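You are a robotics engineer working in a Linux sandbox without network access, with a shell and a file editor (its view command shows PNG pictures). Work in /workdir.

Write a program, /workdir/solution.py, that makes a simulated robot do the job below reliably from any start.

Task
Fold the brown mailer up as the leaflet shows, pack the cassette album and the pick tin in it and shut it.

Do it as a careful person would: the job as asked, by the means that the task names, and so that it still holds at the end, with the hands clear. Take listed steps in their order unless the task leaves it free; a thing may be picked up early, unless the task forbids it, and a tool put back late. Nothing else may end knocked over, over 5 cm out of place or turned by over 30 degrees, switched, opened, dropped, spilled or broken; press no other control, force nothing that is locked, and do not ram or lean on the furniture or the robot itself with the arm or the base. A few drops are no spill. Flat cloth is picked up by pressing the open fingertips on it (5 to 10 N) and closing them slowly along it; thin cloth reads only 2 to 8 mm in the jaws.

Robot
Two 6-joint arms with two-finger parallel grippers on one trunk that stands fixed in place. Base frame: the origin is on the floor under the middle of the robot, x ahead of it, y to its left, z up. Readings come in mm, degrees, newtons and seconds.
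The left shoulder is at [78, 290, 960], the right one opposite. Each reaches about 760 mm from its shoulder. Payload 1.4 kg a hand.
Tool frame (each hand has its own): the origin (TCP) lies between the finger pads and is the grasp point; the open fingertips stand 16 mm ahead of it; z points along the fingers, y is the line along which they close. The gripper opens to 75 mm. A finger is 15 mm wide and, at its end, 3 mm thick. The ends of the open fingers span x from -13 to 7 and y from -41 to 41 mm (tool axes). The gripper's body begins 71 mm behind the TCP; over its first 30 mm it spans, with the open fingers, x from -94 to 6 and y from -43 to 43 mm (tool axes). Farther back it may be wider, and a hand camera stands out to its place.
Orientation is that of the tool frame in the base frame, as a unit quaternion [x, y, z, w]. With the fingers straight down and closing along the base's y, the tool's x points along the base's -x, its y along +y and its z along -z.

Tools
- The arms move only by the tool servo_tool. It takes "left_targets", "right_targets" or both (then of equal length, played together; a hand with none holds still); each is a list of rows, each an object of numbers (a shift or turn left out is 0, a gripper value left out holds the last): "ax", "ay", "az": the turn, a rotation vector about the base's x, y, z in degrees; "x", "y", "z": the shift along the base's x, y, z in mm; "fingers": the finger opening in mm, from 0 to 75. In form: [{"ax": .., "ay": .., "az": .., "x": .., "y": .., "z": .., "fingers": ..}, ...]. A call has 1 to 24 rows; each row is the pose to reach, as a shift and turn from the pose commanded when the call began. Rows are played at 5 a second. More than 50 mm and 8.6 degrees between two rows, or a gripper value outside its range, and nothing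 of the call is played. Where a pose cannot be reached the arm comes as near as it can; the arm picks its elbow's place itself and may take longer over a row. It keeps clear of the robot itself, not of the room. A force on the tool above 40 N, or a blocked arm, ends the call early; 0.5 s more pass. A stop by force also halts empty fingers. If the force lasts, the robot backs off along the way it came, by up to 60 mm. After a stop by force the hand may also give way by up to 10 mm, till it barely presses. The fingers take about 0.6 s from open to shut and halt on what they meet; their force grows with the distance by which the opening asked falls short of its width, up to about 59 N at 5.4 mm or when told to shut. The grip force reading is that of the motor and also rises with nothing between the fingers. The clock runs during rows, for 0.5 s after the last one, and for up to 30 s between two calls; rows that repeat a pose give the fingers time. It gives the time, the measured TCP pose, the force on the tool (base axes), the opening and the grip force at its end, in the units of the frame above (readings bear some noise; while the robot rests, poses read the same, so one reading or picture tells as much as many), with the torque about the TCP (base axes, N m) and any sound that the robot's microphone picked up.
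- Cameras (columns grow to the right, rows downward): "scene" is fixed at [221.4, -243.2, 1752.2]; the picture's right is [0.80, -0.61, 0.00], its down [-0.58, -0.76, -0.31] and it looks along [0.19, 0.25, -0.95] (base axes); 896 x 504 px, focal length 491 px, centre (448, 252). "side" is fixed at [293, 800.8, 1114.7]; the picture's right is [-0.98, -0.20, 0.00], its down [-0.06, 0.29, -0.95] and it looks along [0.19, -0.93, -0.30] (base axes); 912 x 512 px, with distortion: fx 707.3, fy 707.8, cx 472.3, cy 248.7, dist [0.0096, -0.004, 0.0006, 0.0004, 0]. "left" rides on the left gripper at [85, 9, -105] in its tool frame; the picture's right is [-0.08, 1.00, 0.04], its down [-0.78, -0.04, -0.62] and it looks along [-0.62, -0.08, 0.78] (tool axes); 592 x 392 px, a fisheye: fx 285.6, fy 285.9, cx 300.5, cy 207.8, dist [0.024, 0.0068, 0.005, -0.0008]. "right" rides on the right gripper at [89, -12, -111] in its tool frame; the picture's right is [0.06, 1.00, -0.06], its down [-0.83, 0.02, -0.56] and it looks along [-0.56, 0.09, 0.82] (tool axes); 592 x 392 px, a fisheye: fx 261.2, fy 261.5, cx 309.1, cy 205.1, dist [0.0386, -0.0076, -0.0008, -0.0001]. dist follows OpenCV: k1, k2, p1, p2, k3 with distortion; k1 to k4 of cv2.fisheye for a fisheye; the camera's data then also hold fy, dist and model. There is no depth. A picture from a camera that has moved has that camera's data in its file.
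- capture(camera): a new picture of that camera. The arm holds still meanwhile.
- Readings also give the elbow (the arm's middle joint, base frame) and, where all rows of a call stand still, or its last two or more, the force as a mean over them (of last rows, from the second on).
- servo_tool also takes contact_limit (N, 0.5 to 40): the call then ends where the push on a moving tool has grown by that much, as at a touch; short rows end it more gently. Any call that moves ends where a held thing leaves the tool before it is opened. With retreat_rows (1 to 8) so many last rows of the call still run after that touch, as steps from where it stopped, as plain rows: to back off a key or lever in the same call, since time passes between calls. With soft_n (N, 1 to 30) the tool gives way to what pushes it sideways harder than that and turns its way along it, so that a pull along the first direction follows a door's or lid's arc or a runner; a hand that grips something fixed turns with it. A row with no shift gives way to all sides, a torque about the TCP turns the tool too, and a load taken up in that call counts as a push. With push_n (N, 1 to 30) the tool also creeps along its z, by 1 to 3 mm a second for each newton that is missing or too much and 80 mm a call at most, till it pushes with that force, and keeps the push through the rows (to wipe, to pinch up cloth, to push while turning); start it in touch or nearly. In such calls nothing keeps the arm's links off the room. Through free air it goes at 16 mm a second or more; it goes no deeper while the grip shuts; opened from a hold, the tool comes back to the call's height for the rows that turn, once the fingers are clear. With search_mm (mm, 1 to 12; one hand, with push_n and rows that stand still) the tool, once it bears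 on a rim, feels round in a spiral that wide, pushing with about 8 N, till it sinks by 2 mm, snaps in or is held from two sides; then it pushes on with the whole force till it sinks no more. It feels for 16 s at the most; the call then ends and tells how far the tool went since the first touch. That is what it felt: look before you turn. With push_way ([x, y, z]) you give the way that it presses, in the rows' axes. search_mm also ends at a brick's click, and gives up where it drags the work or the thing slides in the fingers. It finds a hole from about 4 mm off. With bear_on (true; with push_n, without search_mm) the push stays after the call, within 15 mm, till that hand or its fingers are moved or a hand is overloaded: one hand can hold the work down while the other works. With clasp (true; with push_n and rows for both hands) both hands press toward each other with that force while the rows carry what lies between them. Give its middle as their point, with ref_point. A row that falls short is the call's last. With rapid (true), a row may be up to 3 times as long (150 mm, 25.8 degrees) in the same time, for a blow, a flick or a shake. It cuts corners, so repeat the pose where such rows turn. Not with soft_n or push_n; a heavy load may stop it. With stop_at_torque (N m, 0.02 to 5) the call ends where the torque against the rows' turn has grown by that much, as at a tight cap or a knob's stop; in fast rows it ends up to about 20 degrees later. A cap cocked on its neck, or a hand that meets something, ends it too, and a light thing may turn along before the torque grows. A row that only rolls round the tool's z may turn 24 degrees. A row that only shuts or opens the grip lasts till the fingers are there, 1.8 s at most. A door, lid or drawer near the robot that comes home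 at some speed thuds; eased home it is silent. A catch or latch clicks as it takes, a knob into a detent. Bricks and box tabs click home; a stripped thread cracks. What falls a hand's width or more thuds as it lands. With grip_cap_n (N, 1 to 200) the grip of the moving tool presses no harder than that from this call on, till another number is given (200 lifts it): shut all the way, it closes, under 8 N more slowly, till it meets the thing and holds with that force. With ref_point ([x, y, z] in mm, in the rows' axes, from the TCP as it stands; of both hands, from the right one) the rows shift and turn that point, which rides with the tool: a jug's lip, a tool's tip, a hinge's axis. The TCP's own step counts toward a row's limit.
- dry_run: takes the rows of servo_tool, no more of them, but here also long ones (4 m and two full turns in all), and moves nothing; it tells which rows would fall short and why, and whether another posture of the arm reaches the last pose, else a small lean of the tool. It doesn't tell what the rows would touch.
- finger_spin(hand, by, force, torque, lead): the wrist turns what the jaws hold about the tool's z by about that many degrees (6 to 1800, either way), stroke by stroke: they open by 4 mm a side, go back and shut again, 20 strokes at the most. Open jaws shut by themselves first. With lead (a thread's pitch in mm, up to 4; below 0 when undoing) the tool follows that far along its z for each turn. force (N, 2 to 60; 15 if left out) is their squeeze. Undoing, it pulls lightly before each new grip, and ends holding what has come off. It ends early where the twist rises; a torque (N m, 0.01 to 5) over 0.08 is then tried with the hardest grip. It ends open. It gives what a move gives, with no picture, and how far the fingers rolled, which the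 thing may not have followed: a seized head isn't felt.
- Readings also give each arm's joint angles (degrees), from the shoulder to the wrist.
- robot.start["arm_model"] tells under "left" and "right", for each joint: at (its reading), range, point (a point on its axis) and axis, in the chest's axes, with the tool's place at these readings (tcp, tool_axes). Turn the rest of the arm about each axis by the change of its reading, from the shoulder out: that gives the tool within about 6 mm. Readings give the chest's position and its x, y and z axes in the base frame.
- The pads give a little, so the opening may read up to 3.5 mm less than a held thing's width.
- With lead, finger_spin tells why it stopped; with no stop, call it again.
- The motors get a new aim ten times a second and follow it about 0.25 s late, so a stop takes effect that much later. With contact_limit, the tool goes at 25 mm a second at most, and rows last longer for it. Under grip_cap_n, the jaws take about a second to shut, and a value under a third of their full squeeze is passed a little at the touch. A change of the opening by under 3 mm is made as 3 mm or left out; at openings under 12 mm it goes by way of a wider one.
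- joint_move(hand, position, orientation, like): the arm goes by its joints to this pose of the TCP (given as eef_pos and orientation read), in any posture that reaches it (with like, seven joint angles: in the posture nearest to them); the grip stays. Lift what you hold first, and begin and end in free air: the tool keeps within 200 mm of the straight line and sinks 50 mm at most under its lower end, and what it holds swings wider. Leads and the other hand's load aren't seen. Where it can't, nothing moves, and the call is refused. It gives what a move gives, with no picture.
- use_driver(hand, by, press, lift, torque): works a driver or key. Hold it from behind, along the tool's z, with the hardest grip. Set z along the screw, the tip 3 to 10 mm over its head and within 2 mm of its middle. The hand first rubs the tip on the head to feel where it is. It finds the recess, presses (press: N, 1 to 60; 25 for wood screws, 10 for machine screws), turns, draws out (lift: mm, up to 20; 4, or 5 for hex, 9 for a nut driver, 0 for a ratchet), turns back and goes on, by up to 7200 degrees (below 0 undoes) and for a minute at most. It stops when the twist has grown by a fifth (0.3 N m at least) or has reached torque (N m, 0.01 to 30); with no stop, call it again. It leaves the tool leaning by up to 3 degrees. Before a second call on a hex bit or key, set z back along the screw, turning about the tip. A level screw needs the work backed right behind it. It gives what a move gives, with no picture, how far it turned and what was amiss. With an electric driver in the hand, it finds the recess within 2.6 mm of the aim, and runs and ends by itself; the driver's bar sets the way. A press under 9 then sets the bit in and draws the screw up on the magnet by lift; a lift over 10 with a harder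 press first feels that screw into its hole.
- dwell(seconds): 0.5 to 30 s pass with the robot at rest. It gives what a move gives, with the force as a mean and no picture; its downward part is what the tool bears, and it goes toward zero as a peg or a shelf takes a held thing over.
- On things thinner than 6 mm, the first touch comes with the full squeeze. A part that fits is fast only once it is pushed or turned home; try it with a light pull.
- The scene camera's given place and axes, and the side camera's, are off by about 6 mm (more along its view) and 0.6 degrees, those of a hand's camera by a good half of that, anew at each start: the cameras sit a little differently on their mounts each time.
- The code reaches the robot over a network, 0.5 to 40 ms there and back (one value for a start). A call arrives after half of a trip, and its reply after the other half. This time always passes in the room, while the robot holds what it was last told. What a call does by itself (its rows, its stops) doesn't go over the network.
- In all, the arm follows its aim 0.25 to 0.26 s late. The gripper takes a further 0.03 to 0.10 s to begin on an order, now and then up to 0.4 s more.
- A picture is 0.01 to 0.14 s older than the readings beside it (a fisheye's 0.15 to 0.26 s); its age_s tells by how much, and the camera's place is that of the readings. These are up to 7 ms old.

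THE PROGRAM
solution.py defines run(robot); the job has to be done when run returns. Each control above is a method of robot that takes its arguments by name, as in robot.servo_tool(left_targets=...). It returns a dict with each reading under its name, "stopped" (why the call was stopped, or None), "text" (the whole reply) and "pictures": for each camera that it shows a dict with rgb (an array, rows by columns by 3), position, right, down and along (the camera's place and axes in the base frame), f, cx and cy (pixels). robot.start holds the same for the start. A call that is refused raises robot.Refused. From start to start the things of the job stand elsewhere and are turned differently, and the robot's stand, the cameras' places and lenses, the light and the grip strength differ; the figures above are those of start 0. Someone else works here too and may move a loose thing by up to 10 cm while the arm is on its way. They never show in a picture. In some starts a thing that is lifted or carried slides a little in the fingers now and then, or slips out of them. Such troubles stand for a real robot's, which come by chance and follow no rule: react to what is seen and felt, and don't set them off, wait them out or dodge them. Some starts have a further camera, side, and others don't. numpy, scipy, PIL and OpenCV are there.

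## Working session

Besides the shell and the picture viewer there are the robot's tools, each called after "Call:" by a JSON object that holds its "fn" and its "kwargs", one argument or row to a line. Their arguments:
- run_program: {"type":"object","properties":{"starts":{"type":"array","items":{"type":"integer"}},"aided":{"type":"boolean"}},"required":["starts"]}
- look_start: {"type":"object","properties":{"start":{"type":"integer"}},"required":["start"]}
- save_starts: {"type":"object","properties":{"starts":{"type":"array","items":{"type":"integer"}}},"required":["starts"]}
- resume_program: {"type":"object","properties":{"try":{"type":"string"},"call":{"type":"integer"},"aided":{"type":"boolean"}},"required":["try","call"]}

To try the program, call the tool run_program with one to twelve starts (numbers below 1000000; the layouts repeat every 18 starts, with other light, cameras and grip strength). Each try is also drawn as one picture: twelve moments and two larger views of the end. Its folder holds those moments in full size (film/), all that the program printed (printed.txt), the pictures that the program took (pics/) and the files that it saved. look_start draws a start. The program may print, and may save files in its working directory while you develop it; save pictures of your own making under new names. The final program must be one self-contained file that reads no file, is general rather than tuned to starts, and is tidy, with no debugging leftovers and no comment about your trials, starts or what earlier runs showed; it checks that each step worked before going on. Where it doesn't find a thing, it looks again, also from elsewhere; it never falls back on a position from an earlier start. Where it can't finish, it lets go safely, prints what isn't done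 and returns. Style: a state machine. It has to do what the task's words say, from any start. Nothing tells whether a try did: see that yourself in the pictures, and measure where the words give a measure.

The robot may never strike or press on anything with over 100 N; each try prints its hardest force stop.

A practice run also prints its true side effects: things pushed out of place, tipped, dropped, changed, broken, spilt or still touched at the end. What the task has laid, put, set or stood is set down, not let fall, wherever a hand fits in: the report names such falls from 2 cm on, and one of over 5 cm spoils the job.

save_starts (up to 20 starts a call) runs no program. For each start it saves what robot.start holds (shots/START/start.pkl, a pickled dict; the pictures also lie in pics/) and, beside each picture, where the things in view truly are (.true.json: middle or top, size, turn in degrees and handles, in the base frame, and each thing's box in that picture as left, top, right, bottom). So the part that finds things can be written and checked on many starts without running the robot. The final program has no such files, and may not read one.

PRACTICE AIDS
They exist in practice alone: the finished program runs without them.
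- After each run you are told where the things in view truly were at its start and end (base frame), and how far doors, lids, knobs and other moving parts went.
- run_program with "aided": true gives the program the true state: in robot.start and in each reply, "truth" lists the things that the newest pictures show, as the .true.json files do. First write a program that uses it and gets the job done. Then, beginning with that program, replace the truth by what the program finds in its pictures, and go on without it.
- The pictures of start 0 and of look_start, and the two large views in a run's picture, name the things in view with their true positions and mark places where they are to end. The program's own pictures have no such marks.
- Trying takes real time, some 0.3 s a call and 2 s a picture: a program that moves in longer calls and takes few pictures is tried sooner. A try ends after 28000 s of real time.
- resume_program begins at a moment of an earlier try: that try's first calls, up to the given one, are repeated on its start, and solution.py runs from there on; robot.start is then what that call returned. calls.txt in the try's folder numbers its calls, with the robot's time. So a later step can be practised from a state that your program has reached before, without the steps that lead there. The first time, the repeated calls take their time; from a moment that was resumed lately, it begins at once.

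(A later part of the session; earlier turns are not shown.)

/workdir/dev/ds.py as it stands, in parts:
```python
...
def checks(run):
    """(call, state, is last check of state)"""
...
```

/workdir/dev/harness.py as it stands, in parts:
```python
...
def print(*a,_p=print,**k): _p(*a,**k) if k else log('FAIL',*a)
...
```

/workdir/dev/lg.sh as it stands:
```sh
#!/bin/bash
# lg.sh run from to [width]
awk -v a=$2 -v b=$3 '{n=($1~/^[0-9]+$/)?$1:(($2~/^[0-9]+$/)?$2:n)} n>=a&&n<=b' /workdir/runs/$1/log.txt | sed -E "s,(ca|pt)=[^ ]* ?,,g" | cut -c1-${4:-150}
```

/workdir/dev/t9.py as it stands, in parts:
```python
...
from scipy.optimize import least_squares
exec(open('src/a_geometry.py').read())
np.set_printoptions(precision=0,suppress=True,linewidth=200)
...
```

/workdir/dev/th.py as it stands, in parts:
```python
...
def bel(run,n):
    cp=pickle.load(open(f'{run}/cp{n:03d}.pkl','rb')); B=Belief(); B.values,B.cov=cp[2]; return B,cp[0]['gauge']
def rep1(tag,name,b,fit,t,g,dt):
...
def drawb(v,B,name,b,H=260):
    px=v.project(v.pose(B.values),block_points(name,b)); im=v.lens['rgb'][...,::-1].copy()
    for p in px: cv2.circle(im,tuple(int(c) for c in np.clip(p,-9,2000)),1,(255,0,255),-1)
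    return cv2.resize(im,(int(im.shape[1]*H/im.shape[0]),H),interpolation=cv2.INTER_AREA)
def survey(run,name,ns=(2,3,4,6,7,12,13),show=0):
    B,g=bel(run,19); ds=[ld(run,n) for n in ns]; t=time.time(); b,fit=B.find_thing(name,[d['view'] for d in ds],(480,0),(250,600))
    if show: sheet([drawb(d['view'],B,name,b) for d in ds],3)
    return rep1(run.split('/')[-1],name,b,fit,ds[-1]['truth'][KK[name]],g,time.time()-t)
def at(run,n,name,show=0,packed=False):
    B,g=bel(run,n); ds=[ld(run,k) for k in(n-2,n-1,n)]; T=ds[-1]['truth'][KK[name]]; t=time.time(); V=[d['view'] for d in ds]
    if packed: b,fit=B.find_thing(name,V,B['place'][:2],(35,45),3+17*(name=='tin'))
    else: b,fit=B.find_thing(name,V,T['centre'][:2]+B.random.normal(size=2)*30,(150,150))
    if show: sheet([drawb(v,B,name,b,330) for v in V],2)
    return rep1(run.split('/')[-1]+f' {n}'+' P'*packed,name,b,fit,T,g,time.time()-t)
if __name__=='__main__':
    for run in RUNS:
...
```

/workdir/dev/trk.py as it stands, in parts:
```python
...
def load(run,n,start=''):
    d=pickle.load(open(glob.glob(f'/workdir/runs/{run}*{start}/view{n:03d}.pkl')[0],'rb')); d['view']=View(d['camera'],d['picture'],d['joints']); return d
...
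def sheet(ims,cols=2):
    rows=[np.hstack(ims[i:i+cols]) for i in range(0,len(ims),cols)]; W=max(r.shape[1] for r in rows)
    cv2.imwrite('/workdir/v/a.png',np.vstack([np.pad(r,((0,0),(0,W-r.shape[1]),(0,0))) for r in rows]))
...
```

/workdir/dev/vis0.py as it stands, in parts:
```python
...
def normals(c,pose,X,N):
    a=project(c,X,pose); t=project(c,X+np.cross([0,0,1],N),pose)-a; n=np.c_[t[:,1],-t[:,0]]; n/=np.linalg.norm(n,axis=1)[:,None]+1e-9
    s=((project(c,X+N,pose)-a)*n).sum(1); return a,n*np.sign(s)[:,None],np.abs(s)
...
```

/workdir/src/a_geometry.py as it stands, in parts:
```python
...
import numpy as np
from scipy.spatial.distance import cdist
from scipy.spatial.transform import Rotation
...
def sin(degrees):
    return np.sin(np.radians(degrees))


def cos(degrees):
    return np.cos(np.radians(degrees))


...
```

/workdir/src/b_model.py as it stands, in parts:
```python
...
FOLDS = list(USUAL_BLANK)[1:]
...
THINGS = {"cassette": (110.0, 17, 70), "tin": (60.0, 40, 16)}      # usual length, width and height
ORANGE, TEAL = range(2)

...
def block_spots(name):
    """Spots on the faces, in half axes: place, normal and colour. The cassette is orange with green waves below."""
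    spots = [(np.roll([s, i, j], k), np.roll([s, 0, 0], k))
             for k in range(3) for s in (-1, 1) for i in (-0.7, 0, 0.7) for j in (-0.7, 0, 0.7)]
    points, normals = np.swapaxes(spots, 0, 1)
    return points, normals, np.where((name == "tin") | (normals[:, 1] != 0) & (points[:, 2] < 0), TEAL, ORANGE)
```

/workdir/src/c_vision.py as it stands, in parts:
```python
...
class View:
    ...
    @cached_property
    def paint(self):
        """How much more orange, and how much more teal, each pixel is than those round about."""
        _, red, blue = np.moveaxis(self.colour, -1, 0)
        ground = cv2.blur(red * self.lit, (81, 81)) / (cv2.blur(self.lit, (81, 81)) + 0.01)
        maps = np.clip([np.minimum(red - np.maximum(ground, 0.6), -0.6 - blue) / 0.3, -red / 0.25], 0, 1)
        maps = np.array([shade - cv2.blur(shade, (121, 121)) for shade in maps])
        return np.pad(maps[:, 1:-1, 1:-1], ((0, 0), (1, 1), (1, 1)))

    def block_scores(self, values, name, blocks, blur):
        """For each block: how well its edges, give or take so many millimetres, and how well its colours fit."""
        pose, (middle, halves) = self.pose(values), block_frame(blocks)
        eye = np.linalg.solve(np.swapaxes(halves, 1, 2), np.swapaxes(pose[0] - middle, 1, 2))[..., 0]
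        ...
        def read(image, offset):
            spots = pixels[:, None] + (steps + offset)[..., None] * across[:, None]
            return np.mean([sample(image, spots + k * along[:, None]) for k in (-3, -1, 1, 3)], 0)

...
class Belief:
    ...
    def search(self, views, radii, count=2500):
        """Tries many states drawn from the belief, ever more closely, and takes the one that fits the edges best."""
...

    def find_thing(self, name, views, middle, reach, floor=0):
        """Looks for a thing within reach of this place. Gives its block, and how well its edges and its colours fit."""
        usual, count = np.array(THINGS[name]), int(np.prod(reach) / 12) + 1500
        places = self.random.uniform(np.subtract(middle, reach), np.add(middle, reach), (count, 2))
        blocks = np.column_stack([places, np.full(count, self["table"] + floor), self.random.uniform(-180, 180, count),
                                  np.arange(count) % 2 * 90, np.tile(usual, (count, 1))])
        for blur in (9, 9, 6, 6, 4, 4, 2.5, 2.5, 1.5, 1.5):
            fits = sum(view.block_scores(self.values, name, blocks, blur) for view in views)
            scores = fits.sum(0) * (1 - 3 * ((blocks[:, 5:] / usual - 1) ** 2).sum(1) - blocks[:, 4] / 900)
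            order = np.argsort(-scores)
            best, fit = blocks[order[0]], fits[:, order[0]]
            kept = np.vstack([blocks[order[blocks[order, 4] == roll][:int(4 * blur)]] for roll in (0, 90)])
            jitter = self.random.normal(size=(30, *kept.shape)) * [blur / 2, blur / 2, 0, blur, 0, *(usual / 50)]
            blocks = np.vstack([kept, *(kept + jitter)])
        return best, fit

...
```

View /workdir/v/a.png

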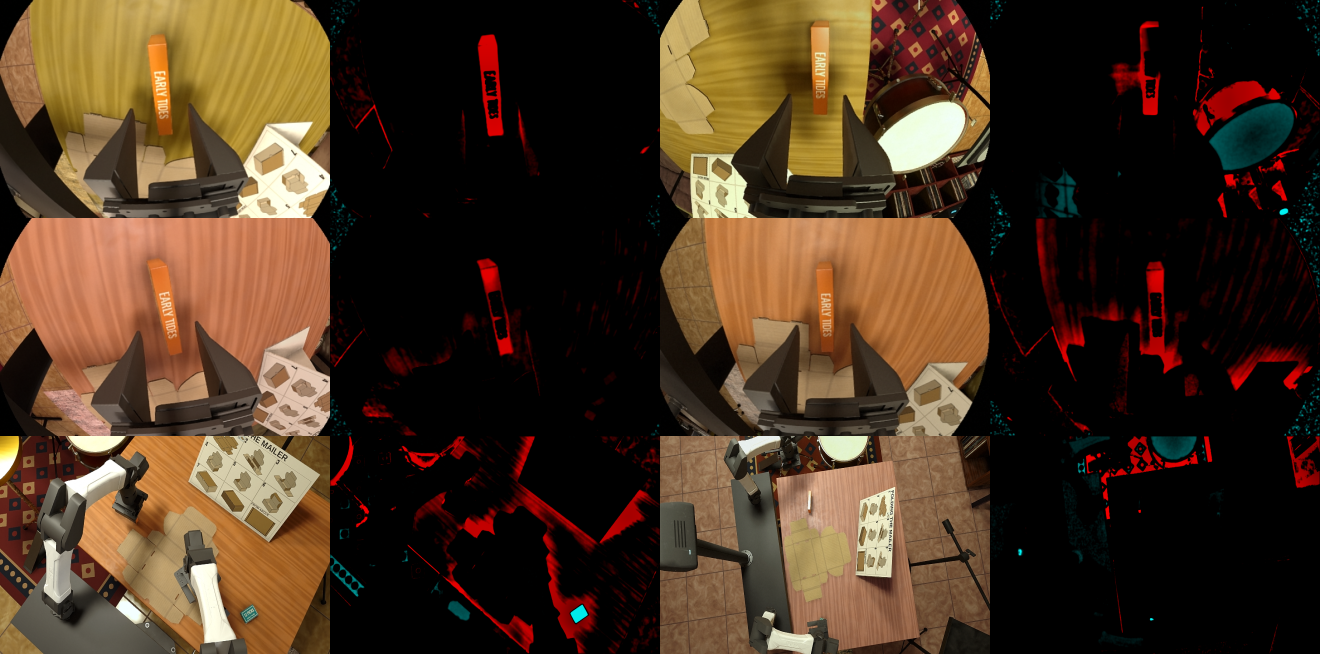

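```bash
cd /workdir && python3 - <<'P'
from dev.ed import *
V='src/c_vision.py'; M='src/b_model.py'
rep('ORANGE, TEAL = range(2)','ORANGE, TEAL, DARK = range(3)',M)
rep('''The cassette is orange with green waves below."""''','''The cassette is orange, with dark waves below."""''',M)
rep('''    return points, normals, np.where((name == "tin") | (normals[:, 1] != 0) & (points[:, 2] < 0), TEAL, ORANGE)''','''    waves = (normals[:, 1] != 0) & (points[:, 2] < 0)
    return points, normals, TEAL if name == "tin" else np.where(waves, DARK, ORANGE)''',M)
sub('paint','''
    def paint(self):
        """How much more orange, more teal and darker each pixel is than those round about."""
        light, red, blue = np.moveaxis(self.colour, -1, 0)
        small = median_filter(self.colour[4::8, 4::8, :2], (13, 13, 1))
        ground = cv2.resize(small, light.shape[::-1])
        maps = np.clip([np.minimum(red - np.maximum(ground[..., 1], 0.6), -0.6 - blue) / 0.3,
                        np.minimum(-0.1 - red, 0.3 - blue) / 0.25, (ground[..., 0] - light - 0.4) / 0.4], 0, 1)
        maps = np.array([shade - cv2.blur(shade, (121, 121)) for shade in maps])
        return np.pad(maps[:, 1:-1, 1:-1], ((0, 0), (1, 1), (1, 1)))
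''',V)
rep("from scipy.spatial.distance","from scipy.ndimage import median_filter\nfrom scipy.spatial.distance",'src/a_geometry.py')
sub('find_thing','''
    def find_thing(self, name, views, blocks):
        """The block that fits a thing best, beginning from these, and how well its edges and its colours fit."""
        usual = np.array(THINGS[name])
        for blur in (9, 9, 6, 6, 4, 4, 2.5, 2.5, 1.5, 1.5):
            fits = sum(view.block_scores(self.values, name, blocks, blur) for view in views)
            scores = (2 * fits[0] + fits[1]) * (1 - 3 * ((blocks[:, 5:] / usual - 1) ** 2).sum(1) - blocks[:, 4] / 900)
            best, fit, blocks = blocks[scores.argmax()], fits[:, scores.argmax()], blocks[np.argsort(-scores)]
            cells = blocks[:, :5] // (2 * blur * np.array([1, 1, 1, 3, 1]))
            kept = blocks[np.sort(np.unique(cells, axis=0, return_index=True)[1])[:int(10 * blur)]]
            jitter = self.random.normal(size=(30, *kept.shape)) * [blur / 1.5, blur / 1.5, 0, blur, 0, *(usual / 50)]
            blocks = np.vstack([kept, *(kept + jitter)])
        return best, fit

    def scatter(self, block, reach, count):
        """So many blocks like this one, whose first values differ from its by up to the reach."""
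        return block + self.random.uniform(-1, 1, (count, 8)) * np.pad(reach, (0, 8 - len(reach)))
''',V)
s=open('dev/th.py').read()
s=s.replace("b,fit=B.find_thing(name,[d['view'] for d in ds],(480,0),(250,600))","b,fit=B.find_thing(name,[d['view'] for d in ds],np.vstack([B.scatter([470,0,B['table'],0,r,*THINGS[name]],(240,600,0,180),20000) for r in(0,90)]))").replace("ns=(2,3,4,6,7,12,13)","ns=(2,3,4,6,7)")
a=s.index("    if packed:"); b=s.index("    if show: sheet([drawb(v,B")
s=s[:a]+"""    V=[V[0] if name=='cassette' else V[1]]; b0=np.array([*(T['centre'][:2]+g[:2]+B.random.normal(size=2)*4),B['table']+packed*(3+17*(name=='tin')),T['yaw']+3,90*(T['tilt']>45),*THINGS[name]])
    b,fit=B.find_thing(name,V,B.scatter(b0,(15,15,0,180 if packed else 15),1000)); a=B.random.uniform(0,360); b1=b0+[70*cos(a),70*sin(a),0,0,0,0,0,0]
    b2,f2=B.find_thing(name,V,B.scatter(b1,(15,15,0,15),1000)); ex=f" | {np.hypot(*(b2-b1)[:2]):.0f} {np.hypot(*(b2-b0)[:2]):.0f} {f2[0]:.2f} {f2[1]:.2f}"
"""+s[b:]
s=s.replace("T,g,time.time()-t)\nif","T,g,time.time()-t)+ex\nif")
open('dev/th.py','w').write(s)
P
cat > dev/ths.py <<'P'
import re,numpy as np
for fn in('/tmp/s.txt','/tmp/h.txt'):
  for l in open(fn):
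    if l[0]!=' ': print(l.rstrip()[:110])
  for k in(' cas',' tin','P cas','P tin'):
    L=[l for l in open(fn) if l[0]!='*' and k in l and ((' P ' in l)==('P' in k))]
    if not L: continue
    f=np.array([list(map(float,re.search(r'fit(\S+),(\S+)',l).groups())) for l in L]); print(k,len(L),np.percentile(f,[0,10,50],axis=0).T.round(2).tolist())
    if '|' in L[0]: print('   absent',sorted([tuple(map(float,l.split('|')[1].split()))[::-1] for l in L if float(l.split('|')[1].split()[1])>15],key=lambda x:-min(x[:2]))[:6])
P
(python3 -m dev.th h > /tmp/h.txt 2>&1 &); python3 -m dev.th s > /tmp/s.txt 2>&1; sleep 20; python3 dev/ths.py
```

```text
 cas 26 [[1.14, 1.24, 1.36], [1.33, 1.5, 2.37]]
 tin 26 [[0.83, 1.34, 1.69], [1.06, 1.83, 2.61]]
* 085_start10 23 tin e[ 2.6 -9.4] 1 roll0 ds[-3. -3. -0.] fit0.44,0.66 1s | 69 12 0.41 0.54
* 085_start10 34 tin e[-1.4  7.1] 2 roll0 ds[-1. -0. -0.] fit0.48,0.73 1s | 64 8 0.47 0.76
* 085_start10 283 P tin e[-1.9  6.2] 1 roll0 ds[ 2. -1.  1.] fit0.38,0.66 1s | 75 8 0.35 0.74
* 086_start12 308 P tin e[ 8.8 -0.4] -1 roll0 ds[-5. -2. -1.] fit0.36,0.73 1s | 71 4 0.23 0.63
* 086_start16 34 cas e[ 8.  -1.4] -1 roll0 ds[ 7. -1. -7.] fit0.55,0.82 1s | 17 86 0.19 0.25
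* 086_start16 294 P tin e[9.2 1.2] 2 roll0 ds[-4. -3. -0.] fit0.36,0.79 1s | 70 1 0.34 0.69
* 086_start17 34 cas e[ 7.1 -1. ] -0 roll0 ds[ 6.  0. -5.] fit0.57,0.77 1s | 65 8 0.54 0.73
* 086_start17 279 tin e[-0.8  6.5] 0 roll0 ds[ 3. -4.  2.] fit0.53,0.26 1s | 45 115 0.31 -0.02
* 086_start4 301 P tin e[-37.1  47. ] -6 roll90 ds[-1. -9. -2.] fit0.36,0.78 0s | 54 22 0.21 0.42
* 086_start4 322 P tin e[-20.4  25.4] 26 roll90 ds[-6. -6. -3.] fit0.16,0.54 1s | 11 77 0.00 0.00
* 086_start4 342 P tin e[-24.4  15.2] 3 roll90 ds[-6. -6. -2.] fit0.24,0.47 1s | 55 16 0.01 0.20
* 086_start7 293 P tin e[11.1 14.5] -88 roll0 ds[ 6.  1. -0.] fit0.28,0.61 1s | 65 7 0.21 0.52
* 090_start0 288 P tin e[10.   2.1] 1 roll0 ds[-4. -4. -2.] fit0.36,0.70 1s | 78 8 0.37 0.60
* 090_start13 307 P tin e[7.5 0.6] -5 roll0 ds[-7. -4. -3.] fit0.38,0.71 1s | 70 1 0.26 0.64
* 090_start3 288 P tin e[6.1 0.3] -1 roll0 ds[-7. -5. -0.] fit0.39,0.73 1s | 48 22 0.18 0.37
* 090_start6 23 tin e[-6.8 -0.6] 1 roll0 ds[-3.  0. -0.] fit0.46,0.77 0s | 66 6 0.45 0.77
* 091_start6 336 P tin e[-33.5  46.6] 4 roll0 ds[-8. -2. -1.] fit0.33,0.70 1s | 72 56 0.27 0.69
* 091_start7 298 P tin e[10.5  0.2] 2 roll0 ds[-2. -0. -0.] fit0.32,0.71 1s | 63 9 0.10 0.49
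* 091_start9 319 P tin e[11.  -1.1] 2 roll0 ds[-11.  -2.  -2.] fit0.38,0.69 1s | 62 8 0.37 0.67
 cas 68 [[0.34, 0.46, 0.53], [0.47, 0.54, 0.78]]
   absent [(0.56, 0.38, 16.0, 58.0), (0.56, 0.37, 24.0, 71.0), (0.66, 0.36, 16.0, 56.0), (0.5, 0.34, 26.0, 45.0), (0.44, 0.32, 19.0, 57.0), (0.55, 0.29, 19.0, 63.0)]
 tin 35 [[0.16, 0.41, 0.45], [0.27, 0.38, 0.76]]
   absent [(0.57, 0.23, 22.0, 53.0), (0.37, 0.12, 17.0, 53.0), (0.31, 0.05, 25.0, 54.0), (-0.0, 0.17, 128.0, 60.0), (-0.0, 0.31, 130.0, 63.0), (-0.01, 0.18, 119.0, 56.0)]
P cas 22 [[0.39, 0.43, 0.45], [0.26, 0.26, 0.32]]
   absent [(0.3, 0.3, 51.0, 31.0), (0.42, 0.26, 51.0, 48.0), (0.52, 0.22, 17.0, 54.0), (0.24, 0.22, 34.0, 45.0), (0.22, 0.23, 84.0, 15.0), (0.19, 0.18, 77.0, 11.0)]
P tin 12 [[0.28, 0.33, 0.38], [0.56, 0.6, 0.65]]
   absent [(0.58, 0.29, 24.0, 48.0), (0.59, 0.27, 23.0, 49.0), (0.57, 0.25, 21.0, 50.0), (0.62, 0.2, 25.0, 51.0)]
```

```bash
cd /workdir && for r in runs/08[56]_* runs/09*; do echo -n "${r#runs/}: "; grep -E "heard|STATE (LOCK_SIDE|SHUT|PRESS|DONE)" $r/log.txt | sed -E "s/.*STATE ([A-Z])[A-Z_]* ?([lr])?.*/\1\2/; s/.*'heard': '(.*)'.*/[\1]/; s/click/c/g" | tr '\n' ' '; echo; done; python3 - <<'P'
from dev.replay import *
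S={}
for run in RUNS:
    if '/09' not in run: continue
    prev=None
    for n,st,last in checks(run):
        T=pickle.load(open(f'{run}/cp{n:03d}.pkl','rb'))[3]; cur=np.array([T[K[f]]['now'] for f in FOLDS]+[*T['bm']['centre'][:2],T['bm']['yaw']])
        if prev is not None: S.setdefault(st+('' if last else ' mid'),[]).append((cur,cur-prev))
        prev=cur
for k,v in S.items():
    c=np.array([x[0] for x in v]); d=np.array([x[1] for x in v])
    print(k,len(v),'move',np.abs(d[:,-3:]).max(0).round(),' '.join(f"{K[f]}={np.percentile(c[:,i],[0,50,100]).round().astype(int).tolist()}d{np.median(d[:,i]):.0f}".replace(' ','') for i,f in enumerate(FOLDS) if np.percentile(np.abs(d[:,i]),85)>4))
P
```

```text
085_start1: Lr [c, c] Ll [c, c] 
085_start10: Lr [c, c] Ll [c, c] Sl Sl D 
085_start11: Lr [c, c] Ll [c, c] Sl D 
085_start5: 
086_start12: Lr [c, c] Ll [c, c] Sl D 
086_start14: Lr Ll [c, c] Sl D 
086_start16: Lr [c, c] Ll [c, c] Sl D 
086_start17: Lr [c, c] Ll [c, c] Sl Sl D 
086_start2: Lr Ll [c, c] Sl Sl Sl Sl 
086_start4: Lr [c, c] Ll [c, c] 
086_start5: Lr Lr Lr Lr 
086_start7: Lr [c, c] Ll [c, c] Sl D 
086_start8: Lr [c, c] Ll [c, c] Sl D 
090_start0: Lr [c, c] Ll [c, c] Sl D 
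090_start1: Lr Lr Lr Lr 
090_start13: Lr [c, c] Ll [c, c] Sl D 
090_start15: Lr [c, c] Ll [c, c] Sl D 
090_start2: Lr [c, c] Ll Ll [c, c] Sl D 
090_start3: Lr [c, c] Ll [c, c] Sl D 
090_start6: 
090_start9: Lr Lr Lr Lr 
091_start1: Lr [c, c] Ll [c, c] Sl D 
091_start11: Lr [c, c] Ll [c, c] Sl D 
091_start4: Lr [c, c] Ll [c, c] Sl D 
091_start6: Lr [c, c] Ll [c, c] Sl D 
091_start7: Lr [c, c] Ll [c, c] Sl D 
091_start9: Lr [c, c] Ll [c, c] Sl D 
SET_ASIDE cassette 13 move [0. 0. 0.] 
HOOK_WING mid 23 move [4. 2. 1.] 
HOOK_WING 23 move [3. 3. 1.] rlw=[0,17,35]d17
LIFT_LID mid 14 move [80. 84. 26.] B=[25,29,32]d29 rlw=[38,39,40]d13
LIFT_LID 14 move [19.  6.  6.] B=[22,27,32]d-1 rlw=[20,27,35]d-12
FOLD_BACK 13 move [5. 9. 3.] B=[73,79,80]d52 lbe=[-8,-4,-1]d-4 rbe=[-8,-4,-1]d-4
RAISE_FRONT 13 move [5. 6. 2.] F=[53,56,56]d54 B=[64,68,69]d-12
FOLD_FRONT 13 move [12.  2.  3.] F=[83,85,86]d29 lfe=[-20,-15,-10]d-15 rfe=[-20,-15,-10]d-15
FOLD_BACK_EAR left mid 21 move [19.  7.  6.] 
FOLD_BACK_EAR left 13 move [3. 2. 2.] B=[61,64,67]d-4 lbe=[85,86,89]d89
FOLD_FRONT_EAR left 13 move [1. 1. 1.] lfe=[84,88,89]d102
FOLD_BACK_EAR right mid 15 move [15.  4.  1.] 
FOLD_BACK_EAR right 13 move [2. 1. 1.] rbe=[82,86,89]d90
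FOLD_FRONT_EAR right 13 move [1. 1. 1.] rfe=[86,87,89]d102
HOOK_SIDE right mid 13 move [0. 1. 0.] 
HOOK_SIDE right 13 move [2. 4. 1.] rwt=[12,17,22]d17
RAISE_SIDE right 13 move [3. 2. 1.] row=[43,44,45]d44 rwt=[40,44,45]d27
LOCK_SIDE right 17 move [11. 10. 19.] B=[62,83,88]d5 L=[-24,-1,0]d-0 lbe=[72,75,85]d-10 rlw=[9,26,79]d-0 row=[52,90,90]d45 rwt=[55,80,90]d37 riw=[43,99,100]d97
HOOK_SIDE left mid 26 move [14. 27.  6.] B=[88,88,88]d0
HOOK_SIDE left 11 move [2. 3. 1.] lwt=[12,14,20]d14
RAISE_SIDE left 11 move [2. 2. 1.] lbe=[85,86,90]d13 low=[41,44,45]d44 lwt=[40,44,45]d30
LOCK_SIDE left 12 move [3. 3. 2.] lbe=[86,90,90]d3 low=[52,90,90]d45 lwt=[57,80,81]d36 liw=[58,99,100]d98
PACK cassette mid 11 move [2. 1. 1.] 
PACK cassette 11 move [1. 0. 0.] 
PACK tin mid 12 move [1. 0. 1.] 
PACK tin 12 move [0. 0. 0.] 
FOLD_WING right mid 12 move [12.  5.  2.] 
FOLD_WING right 12 move [3. 2. 2.] L=[-1,1,3]d1 rlw=[24,86,89]d63
FOLD_WING left mid 12 move [13. 10.  1.] 
FOLD_WING left 14 move [5. 3. 3.] L=[0,4,5]d4 llw=[7,85,88]d84
BEND_TUCK left 12 move [3. 1. 1.] L=[-12,-1,-1]d-5 T=[0,47,50]d48
SHUT_LID left mid 11 move [1. 1. 1.] 
SHUT_LID left 11 move [10.  3.  2.] L=[88,91,92]d92 T=[88,88,91]d41 llw=[89,89,89]d4
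LOCK_SIDE right mid 11 move [13. 19. 14.] B=[73,76,78]d-0 rlw=[44,44,45]d0 row=[41,52,52]d-0 rwt=[53,56,56]d0 riw=[33,34,43]d0
SET_ASIDE tin mid 3 move [0. 0. 0.] 
SET_ASIDE tin 4 move [0. 0. 0.] 
BEND_TUCK left mid 1 move [0. 1. 0.] 
```

```bash
cd /workdir && for r in 086_start14 086_start2; do a=$(grep "STATE LOCK_SIDE right" runs/$r/log.txt | cut -d' ' -f1); dev/lg.sh $r $((a+10)) $((a+34)) 140; grep -o "r[oi]w=[0-9]*\|rwt=[0-9]*" runs/$r/log.txt | tail -8 | tr '\n' ' '; echo; done
```

```text
189 hold_ear l(18 116 31) g2 e(0 2 3) F(0 0 0)  bm=[411,-13,749]-89/0 lbe=69 riw=47
190 tuck_side r(-2 96 58) g64 e(4 -3 3) F(0 -1 3)  bm=[411,-14,748]-88/0 row=80 rwt=53 rfe=88 riw=57 rbe=88 rlw=13
191 tuck_side r(-2 87 48) g36 e(4 -1 3) F(-2 2 3)  row=90 rwt=63 rfe=90 riw=61 rbe=90
192 tuck_side r(-2 91 24) g40 e(6 0 4) F(-1 2 3)  bm=[411,-13,748]-88/0 F=85 rwt=90
194 tuck_side r(-2 99 22) g14 e(5 -3 6) F(-3 1 10)  bm=[411,-8,748]-89/0 lbe=71 rwt=70 riw=110
196 tuck_side r(-1 99 14) g15 e(6 -3 6) F(-3 2 15)  rwt=79 riw=102
198 tuck_side r(-34 86 88) g30 e(1 -1 2) F(1 -1 0)  bm=[410,-10,748]-90/0 riw=100
199 let_go l(16 116 33) g2 e(0 0 3) F(1 0 0)  bm=[410,-10,750]-90/1
201 let_go l(-27 129 90) g32 e(-1 -1 2) F(1 0 0)  bm=[409,-9,748]-90/0
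202 travel l(0 200 113) g60 e(0 0 3) F(-2 0 0)  
205 AID (0.5 0.3 0.1) [52] 
205 STATE HOOK_SIDE left t=390
206 travel r(-65 52 72) g36 e(1 2 0) F(0 0 1)  
207 hold_front r(-64 49 33) g36 e(-2 -1 1) F(0 0 1)  B=84
209 hold_front r(-58 52 32) g2 e(3 2 -1) F(0 0 9)  bm=[414,-10,748]-90/0 F=88
212 AID (-0.5 -0.1 0.1) [124, 71] 
213 travel l(-2 215 13) g30 e(-2 -3 -1) F(0 0 0)  
rwt=70 riw=110 rwt=79 riw=102 riw=100 row=90 rwt=79 riw=100 
224 hold_ear l(21 109 26) g2 e(2 1 2) F(0 0 0)  rwt=43 rlw=16
225 tuck_side r(-2 88 57) g59 e(4 -7 4) F(0 0 2)  bm=[414,-7,732]-90/0 riw=59 rwt=48 lbe=70 rfe=88 row=82
226 tuck_side r(-1 81 48) g34 e(5 -3 5) F(-2 2 4)  bm=[414,-8,732]-89/0 riw=64 rwt=56 rfe=90 row=90 rbe=90
227 tuck_side r(-3 83 25) g37 e(5 -2 5) F(0 2 4)  bm=[414,-7,732]-90/0 riw=70 rwt=79 lbe=71 F=84
229 tuck_side r(-3 92 23) g13 e(3 -4 7) F(-3 1 11)  bm=[414,-2,732]-91/0 riw=110 rwt=70 lbe=72
231 tuck_side r(-2 93 14) g14 e(5 -3 6) F(-4 2 14)  riw=107 rwt=74
233 tuck_side r(-39 79 85) g30 e(2 -5 6) F(1 -1 -1)  bm=[413,-3,732]-91/0 riw=106 rwt=73
234 let_go l(23 110 28) g2 e(3 0 2) F(0 0 -1)  bm=[415,-5,734]-91/0
236 let_go l(-16 124 85) g32 e(2 0 2) F(1 0 -1)  bm=[415,-5,732]-91/0 low=0
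237 travel l(3 200 113) g60 e(3 0 3) F(-1 0 0)  L=-1
240 AID (-0.4 -0.0 -0.1) [65] 
240 STATE HOOK_SIDE left t=434
241 travel r(-65 46 69) g36 e(1 2 1) F(0 0 1)  
242 hold_front r(-64 43 28) g36 e(-2 -1 0) F(-1 0 1)  B=87
244 hold_front r(-59 43 26) g2 e(1 -1 -2) F(0 -1 7)  bm=[417,-3,732]-92/0 F=88 B=83
247 AID (0.1 -0.2 -0.2) [123, 72] 
248 travel l(-4 202 12) g30 e(-4 -1 -2) F(0 0 1)  
rwt=70 riw=107 rwt=74 riw=106 rwt=73 riw=106 rwt=73 row=90 
```

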